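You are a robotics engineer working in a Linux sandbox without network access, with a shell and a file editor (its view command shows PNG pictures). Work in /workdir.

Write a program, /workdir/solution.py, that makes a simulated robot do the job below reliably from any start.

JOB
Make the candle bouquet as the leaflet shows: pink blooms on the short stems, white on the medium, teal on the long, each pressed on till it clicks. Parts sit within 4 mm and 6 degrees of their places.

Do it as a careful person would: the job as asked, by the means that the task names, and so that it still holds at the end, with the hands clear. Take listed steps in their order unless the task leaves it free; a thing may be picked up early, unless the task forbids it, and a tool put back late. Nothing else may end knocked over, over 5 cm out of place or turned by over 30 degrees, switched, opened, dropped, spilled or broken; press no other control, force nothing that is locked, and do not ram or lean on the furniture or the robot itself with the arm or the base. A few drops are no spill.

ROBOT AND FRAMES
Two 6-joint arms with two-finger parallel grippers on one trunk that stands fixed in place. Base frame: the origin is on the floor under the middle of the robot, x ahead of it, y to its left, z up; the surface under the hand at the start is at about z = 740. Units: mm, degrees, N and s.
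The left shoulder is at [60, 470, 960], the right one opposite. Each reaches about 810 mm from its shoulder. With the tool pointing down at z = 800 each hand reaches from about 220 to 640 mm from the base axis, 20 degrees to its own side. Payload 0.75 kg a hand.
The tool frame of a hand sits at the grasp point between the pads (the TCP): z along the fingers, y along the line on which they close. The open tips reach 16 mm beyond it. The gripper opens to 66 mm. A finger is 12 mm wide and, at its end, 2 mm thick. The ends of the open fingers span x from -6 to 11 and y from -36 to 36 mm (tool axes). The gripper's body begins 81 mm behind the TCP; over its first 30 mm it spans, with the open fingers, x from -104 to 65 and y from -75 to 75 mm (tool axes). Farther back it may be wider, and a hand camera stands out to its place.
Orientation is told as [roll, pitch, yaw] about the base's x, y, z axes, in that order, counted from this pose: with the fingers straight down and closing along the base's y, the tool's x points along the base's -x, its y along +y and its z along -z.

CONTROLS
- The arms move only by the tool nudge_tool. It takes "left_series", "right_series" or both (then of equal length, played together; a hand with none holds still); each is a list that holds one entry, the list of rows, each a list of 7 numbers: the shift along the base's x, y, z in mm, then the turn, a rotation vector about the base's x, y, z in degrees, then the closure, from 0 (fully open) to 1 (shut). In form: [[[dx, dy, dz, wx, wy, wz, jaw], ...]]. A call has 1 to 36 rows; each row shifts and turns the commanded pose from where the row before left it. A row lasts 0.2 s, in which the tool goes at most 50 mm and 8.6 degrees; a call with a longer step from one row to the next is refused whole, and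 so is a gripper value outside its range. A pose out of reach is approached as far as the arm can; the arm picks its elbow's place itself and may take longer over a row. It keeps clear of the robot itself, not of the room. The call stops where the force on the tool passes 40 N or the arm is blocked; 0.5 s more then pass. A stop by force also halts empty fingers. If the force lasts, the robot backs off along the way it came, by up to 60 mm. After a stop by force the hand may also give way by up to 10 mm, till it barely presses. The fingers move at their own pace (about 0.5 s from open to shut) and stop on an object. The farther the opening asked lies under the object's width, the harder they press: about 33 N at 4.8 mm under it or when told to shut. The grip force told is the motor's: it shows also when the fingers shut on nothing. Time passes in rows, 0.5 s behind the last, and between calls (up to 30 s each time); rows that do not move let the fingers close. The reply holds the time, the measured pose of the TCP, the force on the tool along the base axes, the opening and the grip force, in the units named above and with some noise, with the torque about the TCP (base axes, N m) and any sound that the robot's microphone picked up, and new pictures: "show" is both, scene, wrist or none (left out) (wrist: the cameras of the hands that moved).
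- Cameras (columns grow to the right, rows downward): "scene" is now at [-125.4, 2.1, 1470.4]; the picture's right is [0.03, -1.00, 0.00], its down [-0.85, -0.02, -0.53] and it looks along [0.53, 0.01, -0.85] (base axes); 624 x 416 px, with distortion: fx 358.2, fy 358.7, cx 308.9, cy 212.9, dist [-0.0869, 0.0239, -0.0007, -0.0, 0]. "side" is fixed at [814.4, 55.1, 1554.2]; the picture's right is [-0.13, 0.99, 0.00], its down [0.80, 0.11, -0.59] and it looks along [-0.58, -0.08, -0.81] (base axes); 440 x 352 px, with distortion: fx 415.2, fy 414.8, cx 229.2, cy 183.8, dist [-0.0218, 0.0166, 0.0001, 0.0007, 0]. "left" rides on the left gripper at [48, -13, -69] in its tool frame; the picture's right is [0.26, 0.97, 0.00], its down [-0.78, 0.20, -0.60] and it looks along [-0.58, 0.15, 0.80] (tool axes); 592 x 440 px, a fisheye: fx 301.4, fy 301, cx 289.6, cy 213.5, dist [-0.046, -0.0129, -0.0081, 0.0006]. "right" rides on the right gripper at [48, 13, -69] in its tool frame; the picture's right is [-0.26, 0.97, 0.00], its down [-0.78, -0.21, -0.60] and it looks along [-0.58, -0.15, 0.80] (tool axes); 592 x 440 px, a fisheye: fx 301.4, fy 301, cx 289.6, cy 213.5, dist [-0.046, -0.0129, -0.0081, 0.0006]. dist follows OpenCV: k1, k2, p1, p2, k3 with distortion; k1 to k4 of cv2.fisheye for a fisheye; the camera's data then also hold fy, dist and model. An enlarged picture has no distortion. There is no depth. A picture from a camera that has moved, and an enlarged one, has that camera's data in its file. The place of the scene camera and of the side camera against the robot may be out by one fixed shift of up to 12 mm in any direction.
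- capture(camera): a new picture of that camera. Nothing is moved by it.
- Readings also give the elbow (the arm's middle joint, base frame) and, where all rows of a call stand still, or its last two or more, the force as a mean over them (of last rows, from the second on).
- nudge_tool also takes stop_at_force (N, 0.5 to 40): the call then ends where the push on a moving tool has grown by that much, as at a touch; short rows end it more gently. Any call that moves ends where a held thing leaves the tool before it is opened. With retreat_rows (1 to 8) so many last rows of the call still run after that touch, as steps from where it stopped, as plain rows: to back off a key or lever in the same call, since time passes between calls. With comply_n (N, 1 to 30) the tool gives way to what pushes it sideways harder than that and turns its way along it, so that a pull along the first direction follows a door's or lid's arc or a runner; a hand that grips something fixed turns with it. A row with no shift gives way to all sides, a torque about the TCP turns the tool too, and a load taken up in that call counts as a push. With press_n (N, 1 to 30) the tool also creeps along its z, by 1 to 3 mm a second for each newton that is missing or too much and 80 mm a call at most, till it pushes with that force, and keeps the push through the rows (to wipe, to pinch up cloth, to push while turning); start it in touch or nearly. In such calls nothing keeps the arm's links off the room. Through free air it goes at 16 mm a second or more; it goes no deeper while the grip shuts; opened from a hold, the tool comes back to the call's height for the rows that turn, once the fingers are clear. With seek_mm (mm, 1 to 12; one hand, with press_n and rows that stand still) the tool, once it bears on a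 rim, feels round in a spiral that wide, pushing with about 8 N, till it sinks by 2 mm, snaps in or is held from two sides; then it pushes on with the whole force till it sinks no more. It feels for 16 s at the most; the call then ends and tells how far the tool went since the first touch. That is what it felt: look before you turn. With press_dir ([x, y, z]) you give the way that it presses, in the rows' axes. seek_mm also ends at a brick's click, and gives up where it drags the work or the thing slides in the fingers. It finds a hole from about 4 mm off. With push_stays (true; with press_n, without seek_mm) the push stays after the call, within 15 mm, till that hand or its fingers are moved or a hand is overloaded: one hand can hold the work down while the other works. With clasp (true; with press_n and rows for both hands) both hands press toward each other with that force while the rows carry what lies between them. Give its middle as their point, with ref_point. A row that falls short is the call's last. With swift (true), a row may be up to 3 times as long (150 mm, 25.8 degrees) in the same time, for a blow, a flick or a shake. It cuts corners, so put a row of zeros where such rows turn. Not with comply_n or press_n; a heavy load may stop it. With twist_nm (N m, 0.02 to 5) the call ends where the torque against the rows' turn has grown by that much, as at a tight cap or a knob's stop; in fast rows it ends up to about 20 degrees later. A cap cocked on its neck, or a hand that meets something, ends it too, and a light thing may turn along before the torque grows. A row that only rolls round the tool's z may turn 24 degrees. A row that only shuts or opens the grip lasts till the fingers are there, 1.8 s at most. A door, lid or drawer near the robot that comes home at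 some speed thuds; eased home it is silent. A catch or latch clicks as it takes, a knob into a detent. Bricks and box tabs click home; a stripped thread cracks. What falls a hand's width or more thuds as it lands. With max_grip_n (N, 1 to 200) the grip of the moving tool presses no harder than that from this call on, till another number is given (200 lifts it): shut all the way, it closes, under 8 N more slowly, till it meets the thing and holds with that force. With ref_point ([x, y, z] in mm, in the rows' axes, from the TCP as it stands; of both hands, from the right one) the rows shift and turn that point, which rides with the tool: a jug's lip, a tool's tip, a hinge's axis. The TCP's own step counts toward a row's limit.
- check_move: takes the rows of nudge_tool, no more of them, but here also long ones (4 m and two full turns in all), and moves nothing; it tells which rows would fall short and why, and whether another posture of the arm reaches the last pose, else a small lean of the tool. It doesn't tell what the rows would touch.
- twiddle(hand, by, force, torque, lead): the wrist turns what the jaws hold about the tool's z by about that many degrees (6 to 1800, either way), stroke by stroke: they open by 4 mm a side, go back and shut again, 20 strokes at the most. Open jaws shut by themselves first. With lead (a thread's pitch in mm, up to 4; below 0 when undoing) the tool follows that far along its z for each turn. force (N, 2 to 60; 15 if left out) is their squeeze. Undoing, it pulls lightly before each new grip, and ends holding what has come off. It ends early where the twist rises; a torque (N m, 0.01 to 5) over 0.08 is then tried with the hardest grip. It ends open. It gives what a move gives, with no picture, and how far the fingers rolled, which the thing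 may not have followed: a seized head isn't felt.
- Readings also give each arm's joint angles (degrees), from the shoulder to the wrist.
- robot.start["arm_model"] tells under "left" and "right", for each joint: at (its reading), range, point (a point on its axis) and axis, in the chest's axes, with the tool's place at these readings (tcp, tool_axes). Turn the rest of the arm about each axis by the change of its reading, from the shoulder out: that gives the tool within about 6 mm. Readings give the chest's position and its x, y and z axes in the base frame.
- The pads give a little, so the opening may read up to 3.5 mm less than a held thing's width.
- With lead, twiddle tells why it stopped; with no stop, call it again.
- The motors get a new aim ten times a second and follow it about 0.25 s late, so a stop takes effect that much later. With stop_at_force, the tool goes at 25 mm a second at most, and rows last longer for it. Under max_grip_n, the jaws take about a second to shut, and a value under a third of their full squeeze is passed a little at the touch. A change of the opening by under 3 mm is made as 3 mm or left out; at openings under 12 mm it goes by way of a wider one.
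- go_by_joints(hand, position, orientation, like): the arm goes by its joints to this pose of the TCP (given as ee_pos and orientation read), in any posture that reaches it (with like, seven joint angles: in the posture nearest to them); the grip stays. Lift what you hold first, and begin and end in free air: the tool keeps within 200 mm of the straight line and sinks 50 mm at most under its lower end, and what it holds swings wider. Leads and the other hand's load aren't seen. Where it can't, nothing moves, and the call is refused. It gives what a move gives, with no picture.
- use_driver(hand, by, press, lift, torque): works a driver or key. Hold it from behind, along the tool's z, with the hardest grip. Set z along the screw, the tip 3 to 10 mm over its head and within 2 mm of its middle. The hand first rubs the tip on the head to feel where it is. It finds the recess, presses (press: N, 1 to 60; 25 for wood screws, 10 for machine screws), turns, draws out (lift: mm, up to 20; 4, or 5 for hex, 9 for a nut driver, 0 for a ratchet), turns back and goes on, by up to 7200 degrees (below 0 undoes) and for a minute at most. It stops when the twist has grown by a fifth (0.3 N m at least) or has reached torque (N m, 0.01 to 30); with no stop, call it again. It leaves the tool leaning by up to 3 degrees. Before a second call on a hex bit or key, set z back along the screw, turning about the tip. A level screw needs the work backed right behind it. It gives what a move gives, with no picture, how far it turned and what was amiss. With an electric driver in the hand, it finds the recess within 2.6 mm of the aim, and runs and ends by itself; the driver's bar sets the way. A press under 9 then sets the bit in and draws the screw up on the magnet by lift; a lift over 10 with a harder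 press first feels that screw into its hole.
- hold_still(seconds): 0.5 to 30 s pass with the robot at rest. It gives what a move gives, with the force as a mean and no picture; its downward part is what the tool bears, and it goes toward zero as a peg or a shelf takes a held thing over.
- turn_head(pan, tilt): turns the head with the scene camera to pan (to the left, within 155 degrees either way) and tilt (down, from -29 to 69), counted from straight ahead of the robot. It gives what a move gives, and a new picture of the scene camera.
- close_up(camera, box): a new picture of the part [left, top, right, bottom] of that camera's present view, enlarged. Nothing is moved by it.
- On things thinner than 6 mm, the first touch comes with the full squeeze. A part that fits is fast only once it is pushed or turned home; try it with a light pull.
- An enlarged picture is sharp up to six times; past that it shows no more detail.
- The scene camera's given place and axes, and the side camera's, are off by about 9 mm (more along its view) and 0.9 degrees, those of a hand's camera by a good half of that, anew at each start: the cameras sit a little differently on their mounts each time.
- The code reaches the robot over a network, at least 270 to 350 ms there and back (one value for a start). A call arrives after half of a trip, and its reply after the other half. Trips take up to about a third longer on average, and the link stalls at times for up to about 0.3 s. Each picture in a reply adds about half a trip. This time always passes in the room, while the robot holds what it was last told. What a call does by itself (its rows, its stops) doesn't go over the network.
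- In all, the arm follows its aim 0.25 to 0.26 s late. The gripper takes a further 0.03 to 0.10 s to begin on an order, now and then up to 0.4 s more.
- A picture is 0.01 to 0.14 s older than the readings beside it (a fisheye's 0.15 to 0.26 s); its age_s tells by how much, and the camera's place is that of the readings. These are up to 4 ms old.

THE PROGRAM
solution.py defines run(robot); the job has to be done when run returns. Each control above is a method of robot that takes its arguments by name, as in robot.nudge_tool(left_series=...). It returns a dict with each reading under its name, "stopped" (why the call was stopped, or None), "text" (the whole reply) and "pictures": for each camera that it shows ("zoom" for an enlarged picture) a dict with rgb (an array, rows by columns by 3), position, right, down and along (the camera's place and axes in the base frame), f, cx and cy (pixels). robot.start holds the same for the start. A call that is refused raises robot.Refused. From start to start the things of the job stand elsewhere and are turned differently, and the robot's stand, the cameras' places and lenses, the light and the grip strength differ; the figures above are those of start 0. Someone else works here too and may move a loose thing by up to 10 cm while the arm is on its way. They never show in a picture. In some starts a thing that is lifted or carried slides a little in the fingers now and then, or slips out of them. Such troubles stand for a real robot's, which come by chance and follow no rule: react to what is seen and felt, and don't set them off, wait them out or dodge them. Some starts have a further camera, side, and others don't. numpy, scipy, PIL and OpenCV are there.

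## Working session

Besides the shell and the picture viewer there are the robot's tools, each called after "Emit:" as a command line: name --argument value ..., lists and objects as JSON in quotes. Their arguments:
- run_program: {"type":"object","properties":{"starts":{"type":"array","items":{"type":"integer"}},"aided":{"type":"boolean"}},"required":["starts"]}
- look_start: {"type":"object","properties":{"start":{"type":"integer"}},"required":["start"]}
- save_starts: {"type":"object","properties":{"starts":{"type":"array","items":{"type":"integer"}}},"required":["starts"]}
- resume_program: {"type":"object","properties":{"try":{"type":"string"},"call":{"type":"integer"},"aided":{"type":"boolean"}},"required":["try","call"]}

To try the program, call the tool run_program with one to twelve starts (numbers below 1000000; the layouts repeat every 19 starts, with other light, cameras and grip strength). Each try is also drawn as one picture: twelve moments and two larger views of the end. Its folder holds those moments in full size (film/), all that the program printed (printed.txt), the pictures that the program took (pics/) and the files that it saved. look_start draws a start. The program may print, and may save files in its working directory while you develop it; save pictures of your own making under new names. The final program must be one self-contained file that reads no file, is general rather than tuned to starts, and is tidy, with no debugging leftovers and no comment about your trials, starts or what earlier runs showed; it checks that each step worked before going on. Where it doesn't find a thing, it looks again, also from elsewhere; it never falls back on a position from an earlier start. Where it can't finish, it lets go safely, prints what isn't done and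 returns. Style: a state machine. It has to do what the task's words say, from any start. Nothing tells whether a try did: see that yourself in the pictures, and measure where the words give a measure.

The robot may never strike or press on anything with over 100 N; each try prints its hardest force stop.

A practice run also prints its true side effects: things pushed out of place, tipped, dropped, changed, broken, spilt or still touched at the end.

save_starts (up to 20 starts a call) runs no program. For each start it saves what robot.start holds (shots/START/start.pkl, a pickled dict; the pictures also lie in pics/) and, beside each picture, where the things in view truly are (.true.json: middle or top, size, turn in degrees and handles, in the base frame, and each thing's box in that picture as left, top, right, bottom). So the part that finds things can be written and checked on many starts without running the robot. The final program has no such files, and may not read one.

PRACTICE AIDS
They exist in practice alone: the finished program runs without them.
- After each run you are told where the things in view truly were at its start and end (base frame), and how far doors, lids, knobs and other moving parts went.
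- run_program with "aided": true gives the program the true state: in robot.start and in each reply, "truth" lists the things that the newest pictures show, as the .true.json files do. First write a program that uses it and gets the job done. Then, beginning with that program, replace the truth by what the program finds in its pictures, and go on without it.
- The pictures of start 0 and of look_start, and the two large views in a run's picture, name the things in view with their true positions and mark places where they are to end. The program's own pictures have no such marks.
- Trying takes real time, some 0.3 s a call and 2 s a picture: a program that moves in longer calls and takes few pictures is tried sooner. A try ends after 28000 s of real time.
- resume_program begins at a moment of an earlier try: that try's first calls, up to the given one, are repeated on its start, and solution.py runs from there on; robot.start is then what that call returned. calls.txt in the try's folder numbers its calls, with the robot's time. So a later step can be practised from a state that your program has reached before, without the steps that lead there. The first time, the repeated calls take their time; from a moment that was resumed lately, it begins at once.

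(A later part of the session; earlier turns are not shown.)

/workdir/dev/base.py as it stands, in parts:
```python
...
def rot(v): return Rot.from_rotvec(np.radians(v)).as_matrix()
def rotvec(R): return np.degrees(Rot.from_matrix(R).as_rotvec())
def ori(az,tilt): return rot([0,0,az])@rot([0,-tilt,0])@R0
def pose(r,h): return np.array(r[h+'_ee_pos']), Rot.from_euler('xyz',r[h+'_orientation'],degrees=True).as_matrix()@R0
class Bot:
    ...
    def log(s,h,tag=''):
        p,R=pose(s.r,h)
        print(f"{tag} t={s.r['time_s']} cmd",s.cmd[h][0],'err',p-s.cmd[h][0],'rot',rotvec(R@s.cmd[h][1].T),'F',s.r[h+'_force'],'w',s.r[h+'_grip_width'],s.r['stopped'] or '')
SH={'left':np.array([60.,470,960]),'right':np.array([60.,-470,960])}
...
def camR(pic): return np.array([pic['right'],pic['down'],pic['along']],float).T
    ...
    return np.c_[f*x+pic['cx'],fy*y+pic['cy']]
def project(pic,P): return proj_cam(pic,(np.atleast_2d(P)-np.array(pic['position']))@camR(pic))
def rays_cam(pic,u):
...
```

View /workdir/dev/m.png

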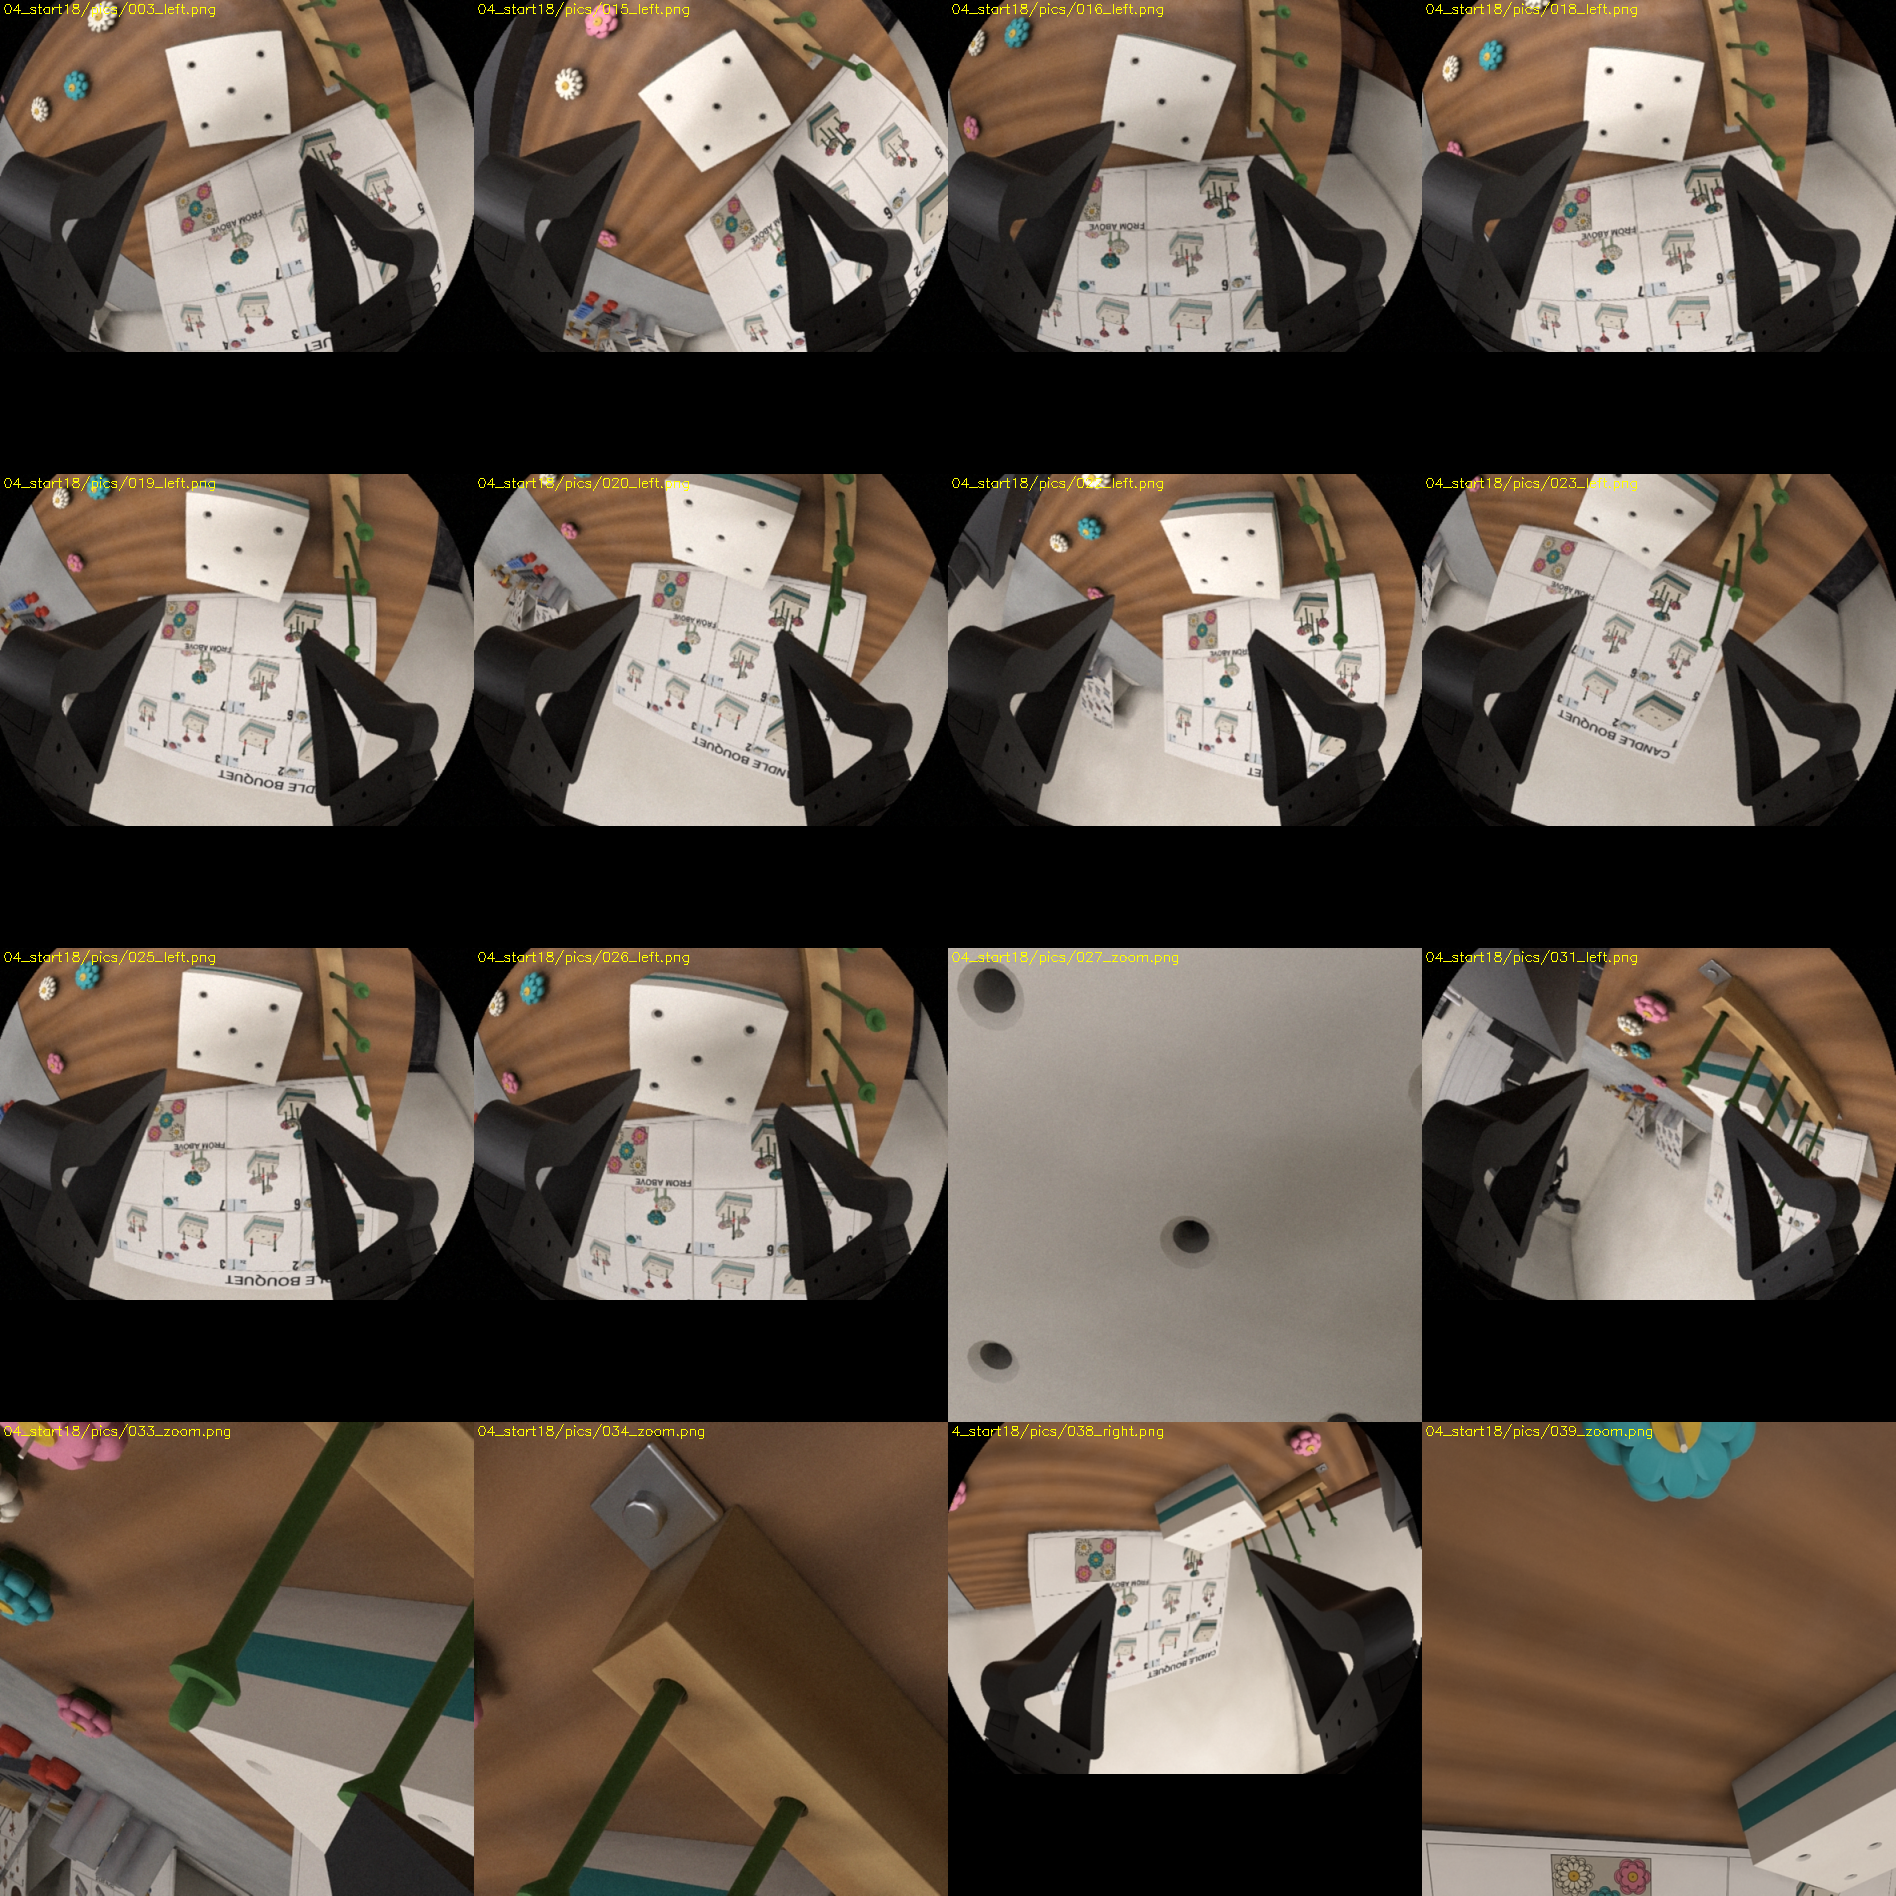

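```bash
cd /workdir; cat > dev/an.py <<'E'
import sys, json, glob
sys.path.insert(0,'/workdir/dev')
from base import *
from scipy.optimize import least_squares
from scipy.ndimage import map_coordinates
def load(f):
    p=json.load(open(f[:-4]+'.json')); p['rgb']=cv2.imread(f)[:,:,::-1].copy()
    for k in ('position','right','down','along'): p[k]=np.array(p[k])
    return p
def sample(im,u): return map_coordinates(im,[u[...,1],u[...,0]],order=1,mode='nearest')
def edge_pts(pic,gray,P,N,rng,sign=None):
    u=project(pic,P); n=project(pic,P+N*0.3)-u; n/=np.linalg.norm(n,axis=1)[:,None]
    s=np.arange(-rng,rng+.01,.5)
    g=sample(gray,u[:,None]+s[None,:,None]*n[:,None])
    d=g[:,2:]-g[:,:-2]; d=np.abs(d) if sign is None else d*sign
    i=np.clip(d.argmax(1),1,d.shape[1]-2); k=np.arange(len(i))
    a,b,c=d[k,i-1],d[k,i],d[k,i+1]; o=np.clip(0.5*(a-c)/(a-2*b+c-1e-9),-1,1)
    return u+(s[i+1]+o*.5)[:,None]*n,n,b
def with_pose(pic,x):
    q=dict(pic); R=rot(x[3:6])@camR(pic); q['position']=pic['position']+x[:3]; q['right'],q['down'],q['along']=R.T; return q
def square(c,yaw,n=25):
    P=[];N=[]
    for k in range(4):
        R=rot([0,0,yaw+90*k]); t=np.linspace(-55,55,n)
        P.append(c+np.c_[np.full(n,60),t,0*t]@R.T); N.append(np.tile(R[:,0],(n,1)))
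    return np.vstack(P),np.vstack(N)
def circle(c,r,n=24):
    a=np.arange(n)*2*np.pi/n; N=np.c_[np.cos(a),np.sin(a),0*a]; return c+r*N,N
def fit(pic,gray,sets,rngs,x0=None):
    x=np.zeros(6) if x0 is None else x0
    for rng in rngs:
        q=with_pose(pic,x); obs=[(P,)+edge_pts(q,gray,P,N,rng,sg) for P,N,sg in sets]
        P=np.vstack([o[0] for o in obs]);U=np.vstack([o[1] for o in obs]);n=np.vstack([o[2] for o in obs]);w=np.concatenate([o[3] for o in obs])
        H,W=gray.shape; ok=(w>3)&(U[:,0]>2)&(U[:,1]>2)&(U[:,0]<W-3)&(U[:,1]<H-3)
        f=lambda x:((project(with_pose(pic,x),P[ok])-U[ok])*n[ok]).sum(1)
        s=least_squares(f,x,loss='cauchy',f_scale=max(.3,rng/8)); x=s.x
    return x,np.median(np.abs(s.fun))
E
python3 - <<'E'
import sys; sys.path.insert(0,'dev')
from an import *
np.set_printoptions(precision=2)
pic=load('runs/002_start4/pics/009_zoom.png'); g=cv2.GaussianBlur(pic['rgb'][:,:,2].astype(np.float32),(0,0),.8)
c=np.array([401,23,800.]); yaw=-176
cor=c+np.array([[60,60,0],[60,-60,0],[-60,-60,0],[-60,60,0]])@rot([0,0,yaw]).T
print(project(pic,cor))
U=np.array([[1740,1154],[1401,1168],[1398,909],[1711,897]])-[1248,828]
x=least_squares(lambda x:(project(with_pose(pic,x),cor)-U).ravel(),np.zeros(6)).x
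x,e=fit(pic,g,[square(c,yaw)+(-1,)],[4,2,2],x); print(x,e)
q=with_pose(pic,x)
for hx,hy in [(0,0),(1,1),(1,-1),(-1,-1),(-1,1)]:
    for r,z,sg in((5.5,0,1),(3.5,-2,1)):
        p=np.array([36.*hx,36*hy,r])
        for it in range(4):
            cc=lambda p:c+rot([0,0,yaw])@np.array([p[0],p[1],z])
            P,N=circle(cc(p),p[2],40); U,n,w=edge_pts(q,g,P,N,3 if r>5 else 5,sg)
            p=least_squares(lambda p:((project(q,circle(cc(p),p[2],40)[0])-U)*n).sum(1),p,loss='cauchy',f_scale=.5).x
        print(hx,hy,z,p)
im=cv2.imread('runs/002_start4/pics/009_zoom.png')[90:310,180:460]
cv2.imwrite('dev/m.png',cv2.resize(im,None,fx=3,fy=3,interpolation=cv2.INTER_CUBIC))
E
```

```text
[[455.38 327.79]
 [111.16 334.66]
 [115.62  72.05]
 [432.89  66.22]]
[-6.32 11.49  6.29  0.79 -0.11 -0.89] 0.040591345576055184
0 0 0 [-0.39  0.02  5.18]
0 0 -2 [-0.13  0.01  3.31]
1 1 0 [35.51 36.07  5.11]
1 1 -2 [35.89 36.03  3.31]
1 -1 0 [ 35.56 -36.04   5.15]
1 -1 -2 [ 35.92 -36.     3.32]
-1 -1 0 [-36.45 -36.01   5.18]
-1 -1 -2 [-36.12 -36.01   3.31]
-1 1 0 [-36.4   36.06   5.17]
-1 1 -2 [-36.13  36.04   3.29]
```

```bash
cd /workdir; cat > dev/a2.py <<'E'
from an import *
np.set_printoptions(precision=2)
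def holes(c,yaw): return c+np.array([[0,0,0],[36,36,0],[36,-36,0],[-36,-36,0],[-36,36,0.]])@rot([0,0,yaw]).T
def block_pose(pic,c,yaw):
    g=cv2.GaussianBlur(pic['rgb'][:,:,2].astype(np.float32),(0,0),.7)
    bh=cv2.morphologyEx(g,cv2.MORPH_BLACKHAT,cv2.getStructuringElement(cv2.MORPH_ELLIPSE,(21,21)))
    H=holes(c,yaw)-[0,0,2]; u=project(pic,H)
    n,lab,st,cen=cv2.connectedComponentsWithStats((bh>50).astype(np.uint8))
    cen=cen[1:][(st[1:,4]>8)&(st[1:,4]<400)]
    best=None
    for cc in cen[np.linalg.norm(cen-u[0],axis=1)<70]:
        d=np.linalg.norm((u+cc-u[0])[:,None]-cen[None],axis=2); sc=np.minimum(d.min(1),15).sum()
        if best is None or sc<best[0]: best=(sc,cen[d.argmin(1)],d.min(1)<15)
    ok=best[2]
    x=least_squares(lambda x:np.r_[(project(with_pose(pic,x),H)-best[1])[ok].ravel(),x[:3]/30,x[3:]/5],np.zeros(6)).x
    sets=[square(c,yaw)+(-1,)]+[circle(h,3.3,10)+(1,) for h in H]
    return fit(pic,g,sets,[4,2,2],x)
if __name__=='__main__':
    L=pickle.load(open('runs/004_start18/log.pkl','rb'))
    for l in L:
        if 'left' not in l['r']['pictures'] or l['tag']=='stem': continue
        pic=l['r']['pictures']['left']
        x,e=block_pose(pic,np.array([449,43,800.]),159)
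        p,R=pose(l['r'],'left'); tcp=pic['position']+x[:3]+rot(x[3:])@(p-pic['position'])-p
        print(f"{l['tag']:9s}",x[:3],x[3:],f'{e:.2f}','tcp',tcp,l['r']['left_joint angles'])
E
python3 dev/a2.py
```

```text
t0        [-5.11  6.19  9.  ] [-0.28  1.27  1.37] 0.12 tcp [-6.08  6.82  8.21] [47.6, 57.1, 0.0, 14.1, 0.8, 109.7, 1.4]
small0    [-6.46  5.13  8.23] [-0.22  0.83  1.51] 0.12 tcp [-6.82  5.96  7.72] [46.5, 57.4, 0.0, 13.7, 0.8, 109.7, 0.4]
small1    [-5.89  5.14  8.38] [-0.2   0.95  1.46] 0.12 tcp [-6.45  5.92  7.79] [47.5, 57.3, 0.0, 15.7, 0.8, 108.5, 1.0]
small2    [-5.86  4.86  8.72] [-0.1   0.98  1.43] 0.11 tcp [-6.44  5.77  8.06] [48.5, 57.4, 0.0, 14.3, 0.8, 109.1, 2.0]
small3    [-5.66  4.61  8.53] [-0.07  1.05  1.48] 0.11 tcp [-6.29  5.59  7.81] [47.5, 57.4, 0.0, 13.7, 0.8, 109.4, 1.2]
small4    [-6.31  3.81  8.57] [0.1  0.9  1.49] 0.14 tcp [-6.77  5.01  7.87] [47.5, 57.4, 0.0, 13.7, 0.8, 109.4, 1.2]
small5    [-7.38  4.07  8.7 ] [-0.01  0.65  1.65] 0.11 tcp [-7.51  5.22  8.25] [47.5, 47.3, 0.0, 35.8, 0.8, 99.0, 1.0]
small6    [-5.69  4.06  8.45] [-0.02  0.98  1.54] 0.10 tcp [-6.21  5.16  7.75] [47.5, 47.4, 0.0, 29.2, 0.8, 103.9, 1.0]
small7    [-6.54  3.57  9.02] [0.1  0.79 1.67] 0.14 tcp [-6.84  4.87  8.43] [47.5, 47.1, 0.0, 36.4, 0.8, 98.5, 1.0]
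az-25     [-3.6   8.11  8.17] [-0.22  0.93  1.58] 0.11 tcp [-3.63  8.55  7.91] [47.5, 47.1, 0.0, 35.4, 1.1, 99.4, -23.9]
az25      [-7.11 -0.6   8.91] [0.11 0.84 1.67] 0.13 tcp [-8.04  0.91  8.21] [47.5, 46.1, 0.0, 38.1, 0.7, 97.3, 25.8]
t-15      [-5.17  1.56  8.23] [0.07 1.07 1.53] 0.13 tcp [-6.33  2.81  7.41] [47.5, 56.5, 0.0, 15.5, 1.4, 112.3, 19.4]
t15       [-10.35   2.25   5.47] [-0.31  1.18  1.97] 0.15 tcp [-10.29   4.2    4.31] [47.3, 15.7, 0.0, 91.8, 2.1, 48.0, 17.1]
t30       [-10.19   3.82   2.8 ] [-0.74  1.6   1.91] 0.18 tcp [-9.74  5.84  1.29] [47.2, 7.6, 0.0, 113.2, 5.2, 19.4, 13.7]
t22az-25  [-7.56  8.62  4.66] [-0.5   1.67  1.61] 0.17 tcp [-6.94  9.62  3.81] [40.5, 10.2, 0.0, 101.8, 27.2, 43.5, -29.3]
t22az25   [-9.87 -1.38  3.78] [-0.74  1.08  1.98] 0.13 tcp [-10.52   0.78   2.34] [54.0, 9.5, 0.0, 102.7, -24.1, 41.0, 64.7]
t0        [-9.15  1.78  7.32] [-0.19  0.96  1.85] 0.14 tcp [-9.55  3.37  6.46] [47.4, 30.4, 0.0, 64.1, 1.3, 74.9, 18.3]
low       [-9.01  2.34  7.19] [-0.28  0.93  1.92] 0.20 tcp [-9.31  3.91  6.39] [47.4, 32.8, 0.0, 72.8, 1.5, 63.5, 17.9]
```

```bash
cd /workdir; cat >> dev/base.py <<'E'
L1,L2,L3,A0=305.9,300.,199.7,np.degrees(np.arctan2(60,300))
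SG={'left':1.,'right':-1.}
def fk(h,q):
    s=SG[h]; Z=rot([0,0,-s*q[0]]); Y=lambda a:rot([0,a,0])
    e=SH[h]+Z@Y(q[1]+A0)@[0,0,L1]; F=Z@Y(q[1]+A0+q[2]-90); w=e+F@[L2,0,0]
    H=F@rot([-s*q[3],0,0])@Y(q[4])@rot([-s*q[5],0,0]); R=H@np.array([[0,0,1.],[0,1,0],[-1,0,0]])
    return w+L3*R[:,2],R
def joints(r,h): return np.array(r[h+'_joint angles'])[[0,1,3,4,5,6]]
E
python3 - <<'E'
import sys; sys.path.insert(0,'dev')
from an import *
np.set_printoptions(precision=2)
L=pickle.load(open('runs/004_start18/log.pkl','rb'))
for l in L[::2]+L[-1:]:
  for h in ('left','right'):
    if h=='right' and l is not L[-1] and l is not L[0]: continue
    p,R=pose(l['r'],h); q=joints(l['r'],h); p2,R2=fk(h,q); print(h,q,p2-p,rotvec(R2@R.T))
print(L[-1]['r']['text'][500:])
for s in range(0,19,3):
    d=pickle.load(open(f'shots/{s}/start.pkl','rb'))
    for h in ('left','right'):
        m=d['arm_model'][h]; P=np.array(m['point']); print(s,h,P[1],np.linalg.norm(P[3]-P[1]).round(2),np.linalg.norm(P[5]-P[3]).round(2),np.linalg.norm(P[5]-m['tcp']).round(2),d['chest position'])
E
```

```text
left [ 47.6  57.1  14.1   0.8 109.7   1.4] [-17.56  18.33 -53.2 ] [ 8.33  7.67 -0.07]
right [ 35.1 -11.6 103.9   0.7  87.8  15.3] [-38.74 -26.95 -54.84] [-6.61  9.41  0.07]
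left [ 47.5  57.3  15.7   0.8 108.5   1. ] [-18.86  19.67 -53.5 ] [ 8.39  7.75 -0.05]
left [ 47.5  57.4  13.7   0.8 109.4   1.2] [-17.19  18.57 -53.26] [8.39 7.61 0.03]
left [47.5 47.3 35.8  0.8 99.   1. ] [-25.13  27.73 -53.97] [ 8.37  7.62 -0.03]
left [47.5 47.1 36.4  0.8 98.5  1. ] [-25.59  27.81 -53.93] [ 8.37  7.62 -0.02]
left [47.5 46.1 38.1  0.7 97.3 25.8] [-26.23  28.53 -55.16] [8.42 7.77 0.02]
left [47.3 15.7 91.8  2.1 48.  17.1] [-40.18  44.21 -67.18] [8.33 7.67 0.02]
left [ 40.5  10.2 101.8  27.2  43.5 -29.3] [-46.68  39.94 -66.08] [ 7.36  8.62 -0.04]
left [47.4 30.4 64.1  1.3 74.9 18.3] [-33.44  36.15 -61.31] [ 8.38  7.58 -0.08]
left [  19.5    8.   144.9   88.3   52.6 -126.8] [-72.49  25.9  -28.99] [ 3.75 10.57 -0.07]
left [ 10.2 -16.3 138.5  63.4  67.  -92.7] [-57.03  10.23 -48.82] [ 2.01 11.07  0.02]
right [ 50.3  -0.4 134.6  24.7   1.8 -24. ] [-48.22 -58.13 -62.74] [-8.73  7.27  0.05]
: [50.3, -0.4, 0.0, 134.6, 24.7, 1.8, -24.0]
right_elbow: [96.8, -425.8, 1260.2]
right hand out of reach, approached as far as the arm can: row 1 (row 1: the arm can't take that pose from this posture; short by 23.0 mm and 0.0 degrees)
right joints allow a turn about the tool's z of: [250.0, -170.0]
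chest position: [-0.2, 0.0, 960.0]
chest axes: [[1.0, 0.0, 0.0], [0.0, 1.0, 0.0], [0.0, 0.0, 1.0]]
head pan, tilt: [5.5, 55.6]
0 left [ 60. 470.   0.] 305.84 299.94 199.72 [-0.1, 0.0, 960.1]
0 right [  60. -470.    0.] 305.89 299.97 199.72 [-0.1, 0.0, 960.1]
3 left [ 60. 470.   0.] 305.81 300.01 199.73 [-0.0, -0.2, 960.0]
3 right [  60. -470.    0.] 305.89 300.01 199.72 [-0.0, -0.2, 960.0]
6 left [ 60. 470.   0.] 305.82 299.97 199.73 [-0.0, 0.0, 959.9]
6 right [  60. -470.    0.] 305.89 299.98 199.73 [-0.0, 0.0, 959.9]
9 left [ 60. 470.   0.] 305.87 300.07 199.73 [-0.0, -0.1, 960.1]
9 right [  60. -470.    0.] 305.88 300.0 199.83 [-0.0, -0.1, 960.1]
12 left [ 60. 470.   0.] 305.87 300.01 199.72 [-0.1, 0.0, 959.9]
12 right [  60. -470.    0.] 305.83 300.01 199.73 [-0.1, 0.0, 959.9]
15 left [ 60. 470.   0.] 305.83 299.95 199.78 [0.1, 0.0, 959.9]
15 right [  60. -470.    0.] 305.83 300.0 199.72 [0.1, 0.0, 959.9]
18 left [ 60. 470.   0.] 305.88 300.0 199.72 [-0.2, 0.0, 960.0]
18 right [  60. -470.    0.] 305.84 300.04 199.73 [-0.2, 0.0, 960.0]
```

```bash
cd /workdir; sed -i 's/F=Z@Y(q\[1\]+A0+q\[2\]-90)/F=Z@Y(q[1]+q[2]-90)/' dev/base.py; cat >> dev/base.py <<'E'
def ik(h,p,R,like=None):
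    s=SG[h]; w=p-L3*R[:,2]-SH[h]; q0=-s*np.degrees(np.arctan2(w[1],w[0])); r=np.hypot(w[0],w[1]); d=np.hypot(r,w[2])
    if d>=L1+L2: return None
    a=np.degrees(np.arctan2(r,w[2])-np.arccos((L1*L1+d*d-L2*L2)/(2*L1*d))); q1=a-A0
    q2=a+180-np.degrees(np.arccos((L1*L1+L2*L2-d*d)/(2*L1*L2)))-q1
    M=(rot([0,0,-s*q0])@rot([0,q1+q2-90,0])).T@R@np.array([[0,0,1.],[0,1,0],[-1,0,0]]).T
    a,b,c=Rot.from_matrix(M).as_euler('XYX',degrees=True); wrap=lambda x:(x+180)%360-180
    sol=[np.array([q0,q1,q2,-s*a,b,-s*c]),np.array([q0,q1,q2,wrap(-s*a+180),-b,wrap(-s*c+180)])]
    if like is None: return min(sol,key=lambda q:abs(q[3]))
    return min(sol,key=lambda q:np.abs(q-like).sum())
E
python3 - <<'E'
import sys,re; sys.path.insert(0,'dev')
from an import *
np.set_printoptions(precision=2)
L=pickle.load(open('runs/004_start18/log.pkl','rb'))
for l in L[::4]+L[-1:]:
  for h in ('left','right'):
    if h=='right' and l is not L[-1] and l is not L[0]: continue
    p,R=pose(l['r'],h); q=joints(l['r'],h); p2,R2=fk(h,q); print(h,q,p2-p,rotvec(R2@R.T),ik(h,p,R,q)-q)
f=lambda s:np.array([float(x) for x in s.split()])
for line in open('runs/003_start4/printed.txt'):
    m=re.match(r'(ax.*) t=.* cmd \[(.*?)\] err \[(.*?)\] rot \[(.*?)\] F (\[.*?\])',line)
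    if m:
        c=f(m[2]); R=ori(45,30); qc=ik('right',c,R); q=ik('right',c+f(m[3]),rot(f(m[4]))@R); print(f'{m[1]:8s}',q[:3],q-qc)
E
```

```text
left [ 47.6  57.1  14.1   0.8 109.7   1.4] [-0.26 -0.61 -0.12] [-0.01  0.04 -0.07] [-0.05 -0.83  1.63 -0.04 -0.82 -0.  ]
right [ 35.1 -11.6 103.9   0.7  87.8  15.3] [-0.01  0.27 -0.23] [-0.11  0.15  0.07] [-0.04 -0.15  0.11  0.   -0.14  0.03]
left [ 47.5  57.4  13.7   0.8 109.4   1.2] [ 0.09 -0.29  0.07] [ 0.05 -0.03  0.03] [-0.03 -1.03  2.07  0.05 -1.05 -0.06]
left [47.5 47.1 36.4  0.8 98.5  1. ] [ 0.17 -0.3  -0.06] [ 0.04 -0.02 -0.02] [-0.02 -0.16  0.3   0.04 -0.15 -0.  ]
left [47.3 15.7 91.8  2.1 48.  17.1] [ 0.83 -0.24 -0.1 ] [0.02 0.01 0.02] [ 0.05 -0.15  0.2  -0.01 -0.08  0.04]
left [47.4 30.4 64.1  1.3 74.9 18.3] [ 0.15 -0.37  0.28] [ 0.06 -0.08 -0.07] [-0.05 -0.08  0.18  0.1  -0.1   0.01]
left [ 10.2 -16.3 138.5  63.4  67.  -92.7] [ 0.57 -0.14  0.05] [ 0.01 -0.06  0.02] [-0.02 -0.07  0.08 -0.02  0.06  0.02]
right [ 50.3  -0.4 134.6  24.7   1.8 -24. ] [ 0.31  0.34 -0.12] [-0.03  0.04  0.05] [ 0.04 -0.09  0.12 -1.36 -0.1   1.42]
ax0 1    [47.79 12.7  99.56] [-0.12 -0.44  0.03  0.85  0.08 -0.75]
ax0 1    [47.81 12.88 99.49] [ 0.   -0.37  0.14  0.84  0.06 -0.71]
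ax0 1    [47.67 12.86 99.49] [-0.03 -0.5   0.31  0.87  0.02 -0.77]
ax0 2    [47.47 13.15 99.61] [-0.03 -0.45  0.77  0.71 -0.21 -0.46]
ax0 5    [46.91 13.72 98.81] [-0.07 -0.47  0.83  0.75 -0.11 -0.52]
ax0 10   [45.84 14.84 97.14] [-0.14 -0.55  0.95  0.79 -0.12 -0.61]
ax0 -1   [45.85 14.84 97.11] [-0.22 -0.42  0.74  0.86 -0.04 -0.74]
ax0 -1   [45.85 14.84 97.11] [-0.32 -0.3   0.56  0.94  0.02 -0.89]
ax0 -1   [45.85 14.84 97.11] [-0.42 -0.18  0.38  1.02  0.07 -1.04]
ax0 -2   [46.13 14.88 97.04] [-0.35  0.1  -0.05  1.14  0.15 -1.12]
ax0 -5   [46.62 14.88 97.81] [-0.36  0.69 -0.16  1.01  0.15 -0.98]
ax0 -10  [47.64 14.1  99.51] [-0.38  1.08 -0.18  1.08  0.19 -1.05]
ax1 1    [47.74 14.11 99.58] [-0.38  0.96  0.07  1.08  0.05 -1.03]
ax1 1    [47.86 14.12 99.54] [-0.34  0.85  0.23  1.02 -0.06 -1.09]
ax1 1    [48.   14.07 99.62] [-0.31  0.67  0.49  0.99 -0.14 -1.02]
ax1 2    [48.12 14.11 99.55] [-0.37  0.45  0.81  1.04 -0.25 -1.11]
ax1 5    [48.63 14.09 98.4 ] [-0.33 -0.22  0.62  0.96 -0.17 -0.9 ]
ax1 10   [49.46 15.26 96.66] [-0.4  -0.38  0.84  1.   -0.25 -0.98]
ax1 -1   [49.45 15.3  96.62] [-0.32 -0.21  0.6   0.94 -0.18 -0.87]
ax1 -1   [49.45 15.3  96.62] [-0.23 -0.07  0.4   0.88 -0.11 -0.75]
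ax1 -1   [49.46 15.31 96.6 ] [-0.13  0.07  0.18  0.8  -0.03 -0.61]
ax1 -2   [49.3  15.33 96.66] [-0.11  0.36 -0.15  0.9   0.16 -0.75]
ax1 -5   [48.86 15.37 97.53] [-0.09  1.06 -0.26  0.85  0.21 -0.72]
ax1 -10  [47.92 13.96 99.69] [-0.1   0.94  0.    0.83  0.08 -0.72]
ax2 1    [47.95 13.66 99.85] [-0.07  0.72  0.26  0.79 -0.09 -0.66]
ax2 1    [47.95 13.66 99.85] [-0.07  0.79  0.36  0.78 -0.27 -0.65]
ax2 1    [47.94 13.65 99.86] [-0.08  0.85  0.48  0.79 -0.3  -0.67]
ax2 2    [47.92 13.65 99.89] [-0.09  0.99  0.71  0.89 -0.4  -0.83]
ax2 5    [47.91 13.35 99.44] [-0.11  1.03  0.8   0.82 -0.16 -0.81]
ax2 10   [47.9  12.45 98.61] [-0.12  0.77  1.08  0.89 -0.26 -0.82]
ax2 -1   [47.89 12.46 98.59] [-0.13  0.72  0.95  0.9  -0.08 -0.85]
ax2 -1   [47.9  12.47 98.57] [-0.12  0.67  0.81  0.89 -0.03 -0.83]
ax2 -1   [47.91 12.49 98.5 ] [-0.11  0.63  0.63  0.88  0.05 -0.82]
ax2 -2   [47.88 12.48 98.53] [-0.14  0.49  0.43  1.    0.17 -0.91]
ax2 -5   [47.91 12.43 98.75] [-0.11  0.11  0.11  0.85  0.02 -0.71]
ax2 -10  [47.91 12.5  99.68] [-0.11 -0.51 -0.01  0.94  0.34 -0.9 ]
```

```bash
cd /workdir
mkdir -p src; cat > src/a_head.py <<'E'
"""Builds the candle bouquet: stems into the planter, blooms onto the stems, in the leaflet's order."""
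import itertools

import cv2
import numpy as np
from scipy.ndimage import map_coordinates
from scipy.optimize import least_squares
from scipy.spatial.transform import Rotation

# ---------------------------------------------------------------- small geometry (mm, degrees)

UP = np.array([0.0, 0.0, 1.0])
TOOL_DOWN = np.diag([-1.0, 1.0, -1.0])


def rot(vector):
    return cv2.Rodrigues(np.radians(np.asarray(vector, float)))[0]


def rotvec(matrix):
    return np.degrees(Rotation.from_matrix(matrix).as_rotvec())


def unit(v):
    return v / np.maximum(np.linalg.norm(v, axis=-1, keepdims=True), 1e-9)


def wrap(angle, period=360.0):
    return (angle + period / 2) % period - period / 2


def heading(azimuth):
    return np.array([np.cos(np.radians(azimuth)), np.sin(np.radians(azimuth)), 0.0])


def azimuth_of(v):
    return np.degrees(np.arctan2(v[1], v[0]))


def angle_between(a, b):
    return np.degrees(np.arccos(np.clip(unit(a) @ unit(b), -1, 1)))


def turn_onto(a, b):
    """The smallest rotation that takes direction a to direction b."""
    return rot(unit(np.cross(a, b)) * angle_between(a, b))


def attitude(azimuth, tilt):
    """Tool axes with level jaws and the fingers leaning by tilt from straight down toward azimuth."""
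    return rot([0, 0, azimuth]) @ rot([0, -tilt, 0]) @ TOOL_DOWN


class Pose:
    """A rigid placement: a @ b chains placements, a(points) maps points."""

    def __init__(self, p=(0, 0, 0), R=np.eye(3)):
        self.p, self.R = np.array(p, float), np.array(R, float)

    def __matmul__(self, other):
        return Pose(self(other.p), self.R @ other.R)

    def __call__(self, points):
        return np.asarray(points, float) @ self.R.T + self.p

    def inv(self):
        return Pose(-self.p @ self.R, self.R.T)

    def shifted(self, d):
        return Pose(self.p + d, self.R)

    def nudged(self, x):
        """Shifted by x[:3] and turned about its own origin by x[3:], along the outer axes."""
        return Pose(self.p + x[:3], rot(x[3:6]) @ self.R)

    def minus(self, other):
        return np.r_[self.p - other.p, rotvec(self.R @ other.R.T)]


class Trouble(Exception):
    """A step didn't work; it may be tried again."""

E
cat > src/b_arm.py <<'E'

# ---------------------------------------------------------------- arms

HANDS = ("left", "right")
SIDE = {"left": 1.0, "right": -1.0}
SHOULDER = {"left": np.array([60.0, 470.0, 960.0]), "right": np.array([60.0, -470.0, 960.0])}
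UPPER_ARM, FOREARM, HAND_LENGTH, ELBOW_OFFSET = 305.85, 300.0, 199.7, 11.23
FLANGE = np.array([[0.0, 0.0, 1.0], [0.0, 1.0, 0.0], [-1.0, 0.0, 0.0]])
JOINT_LOW = np.array([-170.0, -100.0, 15.0, -170.0, -100.0, -170.0])
JOINT_HIGH = np.array([170.0, 67.0, 170.0, 170.0, 121.0, 170.0])
FRICTION_BAND = np.array([0.15, 0.76, 0.55, 0.15, 0.25, 0.2])
FULL_OPENING = 66.0


def forward(hand, q):
    """The tool's pose and the elbow's place at joint angles q."""
    s = SIDE[hand]
    waist = rot([0, 0, -s * q[0]])
    elbow = SHOULDER[hand] + UPPER_ARM * (waist @ rot([0, q[1] + ELBOW_OFFSET, 0]))[:, 2]
    forearm = waist @ rot([0, q[1] + q[2] - 90, 0])
    R = forearm @ rot([-s * q[3], 0, 0]) @ rot([0, q[4], 0]) @ rot([-s * q[5], 0, 0]) @ FLANGE
    return Pose(elbow + FOREARM * forearm[:, 0] + HAND_LENGTH * R[:, 2], R), elbow


def inverse(hand, pose, like=None):
    """Elbow-up joint angles for a pose, with the wrist nearest to like; None beyond the arm's length."""
    s = SIDE[hand]
    w = pose.p - HAND_LENGTH * pose.R[:, 2] - SHOULDER[hand]
    d = np.linalg.norm(w)
    if not 30 < d < UPPER_ARM + FOREARM:
        return None
    lean = np.arctan2(np.hypot(w[0], w[1]), w[2]) - np.arccos((UPPER_ARM**2 + d * d - FOREARM**2) / (2 * UPPER_ARM * d))
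    bend = np.arccos((d * d - UPPER_ARM**2 - FOREARM**2) / (2 * UPPER_ARM * FOREARM))
    arm = [-s * azimuth_of(w), np.degrees(lean) - ELBOW_OFFSET, np.degrees(bend) + ELBOW_OFFSET]
    M = (rot([0, 0, -s * arm[0]]) @ rot([0, arm[1] + arm[2] - 90, 0])).T @ pose.R @ FLANGE.T
    a, b, c = np.degrees([np.arctan2(M[1, 0], -M[2, 0]), np.arccos(np.clip(M[0, 0], -1, 1)), np.arctan2(M[0, 1], M[0, 2])])
    options = [np.array(arm + [-s * a, b, -s * c]), np.array(arm + [wrap(180 - s * a), -b, wrap(180 - s * c)])]
    return min(options, key=lambda q: abs(q[3]) if like is None else np.abs(q - like).sum())


class Arm:
    """One arm. Its joints stick until the command is a friction band away, so moves lead by that band."""

    def __init__(self, robot, hand):
        self.robot, self.hand = robot, hand
        self.band, self.slack = FRICTION_BAND.copy(), np.zeros(6)
        self.read(robot.start)
        self.jaw = 0.0

    def read(self, reply):
        name = self.hand + "_"
        self.reply = reply
        self.pose = Pose(reply[name + "ee_pos"], Rotation.from_euler("xyz", reply[name + "orientation"], degrees=True).as_matrix() @ TOOL_DOWN)
        told = np.array(reply[name + "joint angles"])[[0, 1, 3, 4, 5, 6]]
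        exact = inverse(self.hand, self.pose, told)
        self.q = exact if exact is not None and np.abs(exact - told).max() < 1.0 else told
        self.width = reply[name + "grip_width"]
        self.force = np.array(reply.get(name + "mean force", reply[name + "force"]))
        return reply

    def play(self, rows, **options):
        rows = [[float(v) for v in row] + [float(self.jaw)] for row in rows]
        return self.read(self.robot.nudge_tool(**{self.hand + "_series": [rows]}, **options))

    def grip(self, opening, **options):
        self.jaw = 1 - opening / FULL_OPENING
        return self.play([np.zeros(6)] * 2, **options)

    def swing(self, q):
        """Goes by the joints, which also gets past the wrist's straight position."""
        pose, before = forward(self.hand, q)[0], self.q
        angles = Rotation.from_matrix(pose.R @ TOOL_DOWN).as_euler("xyz", degrees=True)
        self.read(self.robot.go_by_joints(hand=self.hand, position=pose.p.tolist(), orientation=angles.tolist(),
                                          like=np.insert(q, 2, 0.0).tolist()))
        self.slack = np.clip(q - self.q, -self.band, self.band)
        return self.reply

    def line(self, goal, stride=20.0, **options):
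        """Goes straight to a pose in the frame of the readings."""
        start, q, slack = self.pose, self.q, self.slack
        way = goal.minus(start)
        count = int(np.ceil(max(np.linalg.norm(way[:3]) / stride, np.linalg.norm(way[3:]) / (0.2 * stride), 2)))
        shares = (np.arange(1, count + 1) / count)
        command = forward(self.hand, q + slack)[0]
        rows, previous = [], q
        for share in shares:
            waypoint = inverse(self.hand, start.nudged(way * share), previous)
            if waypoint is None:
                raise Trouble(f"the {self.hand} arm doesn't reach")
            slack = np.where(np.abs(waypoint - previous) > 0.02 / count, self.band * np.sign(waypoint - previous), slack)
            following = forward(self.hand, waypoint + slack)[0]
            rows.append(following.minus(command))
            command, previous = following, waypoint
        self.play(rows + [np.zeros(6)], **options)
        self.dbg = (self.slack / self.band, slack / self.band, self.q - q, self.q - previous)
        moved = np.abs(self.q - q) > 0.08
        self.slack = np.where(moved, slack, np.clip(previous + slack - self.q, -self.band, self.band))
        return self.reply

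E
cat > dev/dbg.py <<'E'

import pickle
np.set_printoptions(precision=2, suppress=True, linewidth=200)
def zoom_box(robot,h,u,half):
    W,H=(592,440) if h in HANDS else (624,416)
    x=np.clip(u[0],half,W-half); y=np.clip(u[1],half,H-half)
    return robot.close_up(camera=h,box=[int(x-half),int(y-half),int(x+half),int(y+half)])['pictures']['zoom']
E
cat > dev/e3.py <<'E'
def run(robot):
    rng=np.random.default_rng(0); log=[]
    for h,P,az in (('left',[420,100,960.],-45),('right',[400,-200,900.],45)):
        a=Arm(robot,h); G=Pose(P,attitude(az,25))
        t=a.reply['time_s']; q=inverse(h,G); a.swing(q); print('swing',a.reply['time_s']-t,a.q-q,a.pose.minus(G))
        for i in range(30):
            d=rng.normal(size=3)*[2,2,8][i%3]; w=rng.normal(size=3)*(i%2)*1.5
            g=G.nudged(np.r_[d,w]); d0=g.minus(a.pose)[:3]; a.line(g,stride=8); log.append((h,a.dbg,a.force))
            print(d0,a.pose.minus(g),a.dbg[3])
    pickle.dump(log,open('log.pkl','wb'))
    L=Arm(robot,'left'); L.read(a.reply); R=a
    S=np.array([310,160,815.])
    L.swing(inverse('left',Pose(S+[0,70,150],attitude(-90,45)))); L.line(Pose(S+[0,15,10],attitude(-90,45)),show='wrist')
    zoom_box(robot,'left',[290,190],70); zoom_box(robot,'left',[240,70],70)
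    zoom_box(robot,'left',[205,155],40); zoom_box(robot,'left',[380,200],40)
    L.line(Pose(S+[0,70,150],attitude(-90,45)))
    for w in (66,46,26,6):
        L.grip(w,show='wrist'); print(L.width)
    P=np.array([321,-149,753.]); A=attitude(100,45)
    R.swing(inverse('right',Pose(P+[0,0,120],A))); R.line(Pose(P+[0,0,40],A),show='wrist'); print(R.q)
    R.line(Pose(P+[0,0,12],A),show='wrist')
    zoom_box(robot,'right',[295,170],110)
    R.line(Pose(P+[0,0,120],A))
E
cat src/a_head.py src/b_arm.py dev/dbg.py dev/e3.py > solution.py
```

```text
(no output)
```

Emit:
run_program --starts '[18]'

```text
start 18: the program ran to its end; ended at 118 s after 78 calls; force stops 0; side effects: none; picture: runs/005_start18/film.png
truly, at the start (base frame, mm): planter block middle [449.0, 43.0, 770.0], turned 159.0 degrees; short stem middle [310.0, 160.0, 792.0], turned -90.0 degrees; short stem middle [355.0, 160.0, 792.0], turned -90.0 degrees; medium stem middle [399.0, 160.0, 807.0], turned -90.0 degrees; medium stem middle [445.0, 161.0, 807.0], turned -90.0 degrees; long stem middle [492.0, 159.0, 822.0], turned -90.0 degrees; pink bloom candle middle [271.0, 49.0, 753.0], turned 70.0 degrees; pink bloom candle middle [439.0, -317.0, 753.0], turned 119.0 degrees; white bloom candle middle [268.0, -51.0, 753.0], turned -11.0 degrees; white bloom candle middle [292.0, -250.0, 753.0], turned 85.0 degrees; teal bloom candle middle [321.0, -149.0, 753.0], turned 96.0 degrees; bouquet leaflet middle [655.0, 5.0, 873.0], turned -89.0 degrees
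truly, at the end (base frame, mm): planter block middle [449.0, 43.0, 770.0], turned 159.0 degrees; short stem middle [310.0, 160.0, 792.0], turned -90.0 degrees; short stem middle [355.0, 160.0, 792.0], turned -90.0 degrees; medium stem middle [399.0, 160.0, 807.0], turned -90.0 degrees; medium stem middle [445.0, 161.0, 807.0], turned -90.0 degrees; long stem middle [492.0, 159.0, 822.0], turned -90.0 degrees; pink bloom candle middle [271.0, 49.0, 753.0], turned 70.0 degrees; pink bloom candle middle [439.0, -317.0, 753.0], turned 119.0 degrees; white bloom candle middle [268.0, -51.0, 753.0], turned -11.0 degrees; white bloom candle middle [292.0, -250.0, 753.0], turned 85.0 degrees; teal bloom candle middle [321.0, -149.0, 753.0], turned 96.0 degrees; bouquet leaflet middle [655.0, 5.0, 873.0], turned -89.0 degrees
-0.7  -0.23  0.97]
[-0.71 18.88 -4.9 ] [ 0.11  0.02 -0.3   0.28  0.17 -0.3 ] [-0.1   0.03  0.05  0.44 -0.12 -0.06]
[ -1.21 -19.62   4.86] [-0.69 -0.38  1.04 -0.06 -0.2   0.52] [-0.02 -0.27  0.17  0.15  0.01 -0.68]
[-0.6   2.86 -0.3 ] [ 0.5   0.64 -0.7  -0.09  0.26 -0.04] [ 0.01  0.29 -0.33  0.01  0.3   0.1 ]
[ -2.98 -10.04  -3.9 ] [-0.22 -0.86  2.6   0.15 -0.41 -0.09] [-0.01 -0.55  0.3  -0.24 -0.19  0.21]
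[ 1.49  6.54 -0.54] [-0.69  0.16 -3.26 -0.32  0.33  0.1 ] [ 0.09  0.45 -0.03 -0.05  0.04  0.01]
[5.79 1.51 8.51] [ 0.61  0.89  0.49  0.19  0.19 -0.17] [-0.04  0.13 -0.29  0.32  0.21 -0.02]
[-6.26 20.22 -4.8 ] [ 0.86 -0.62 -0.2  -0.27 -0.15  0.05] [-0.02  0.08 -0.09 -0.45  0.07  0.2 ]
[  4.33 -21.64   4.41] [-1.03  0.44  1.99  0.42 -0.43 -0.2 ] [ 0.16 -0.52  0.47 -0.03 -0.58  0.36]
[-2.76  6.09 -5.01] [-0.24 -1.19 -2.59 -0.34  0.44  0.29] [-0.2   0.33 -0.05  0.42  0.3  -0.8 ]
[ 1.85  2.64 -0.88] [ 1.25  0.86  0.78  0.06  0.06 -0.06] [-0.05  0.16 -0.41  0.1   0.27 -0.02]
[ 4.31 -4.92  2.54] [-0.01  0.82  2.86  0.29 -0.28 -0.2 ] [ 0.12 -0.37  0.   -0.16 -0.05  0.46]
[-5.43 -4.39 -3.87] [ 0.13 -1.11 -1.23 -0.26 -0.12  0.17] [-0.05  0.07  0.16 -0.29 -0.16 -0.09]
[ -1.97  -1.64 -19.69] [-1.33 -0.66 -1.91  0.02  0.39 -0.04] [-0.07  0.1   0.21  0.57 -0.01 -0.44]
[ 1.82  6.36 23.06] [ 2.08  1.84  2.64  0.16 -0.41  0.01] [ 0.09  0.01 -0.48 -0.29  0.04  0.27]
[-2.72 -2.18 -0.88] [-1.28 -0.22 -0.62 -0.01  0.2   0.22] [-0.02 -0.05  0.17  0.42  0.08 -0.52]
[12.83  4.2   5.67] [ 0.87 -0.3  -1.77 -0.27  0.01 -0.18] [ 0.03  0.32 -0.12 -0.5  -0.06  0.52]
[-10.79  -6.06  -2.59] [-1.01  0.16  1.19  0.34  0.07  0.21] [-0.09 -0.28  0.18  0.82  0.01 -0.85]
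[ 3.76 -1.11  0.76] [ 0.74 -0.79 -1.06 -0.4  -0.12 -0.07] [ 0.04  0.17 -0.07 -0.76  0.    0.58]
[-10.56   8.4    1.78] [-0.64  0.6   1.52  0.27 -0.07 -0.12] [ 0.09 -0.26  0.09  0.12 -0.06  0.15]
[ 9.91 -6.23 -3.46] [ 0.49  0.33 -1.14  0.13  0.13 -0.02] [-0.09  0.23 -0.06  0.4  -0.12 -0.34]
[-1.81 -3.12  1.59] [ 0.01 -1.58  0.61 -0.14 -0.31  0.03] [-0.06 -0.28  0.29 -0.4  -0.19  0.13]
[ 1.96 -3.98  7.61] [0.34 1.68 1.19 0.12 0.26 0.13] [ 0.03  0.15 -0.5   0.39  0.52 -0.27]
[  0.03   7.46 -11.2 ] [-0.03 -0.06 -1.4   0.08 -0.24 -0.19] [ 0.08  0.05  0.32 -0.31 -0.62  0.47]
[ 0.48  0.74 -1.16] [-1.28 -0.74 -2.14 -0.57  0.57  0.1 ] [ 0.06  0.28 -0.17 -0.3   0.67  0.22]
[ 9.7  -0.9   2.26] [ 0.8   1.1   1.34  0.21 -0.01 -0.11] [ 0.01  0.02 -0.28  0.15  0.13  0.06]
66.0
46.0
26.0
6.0
[  32.53   28.92  123.47   81.56   41.3  -138.04]
```

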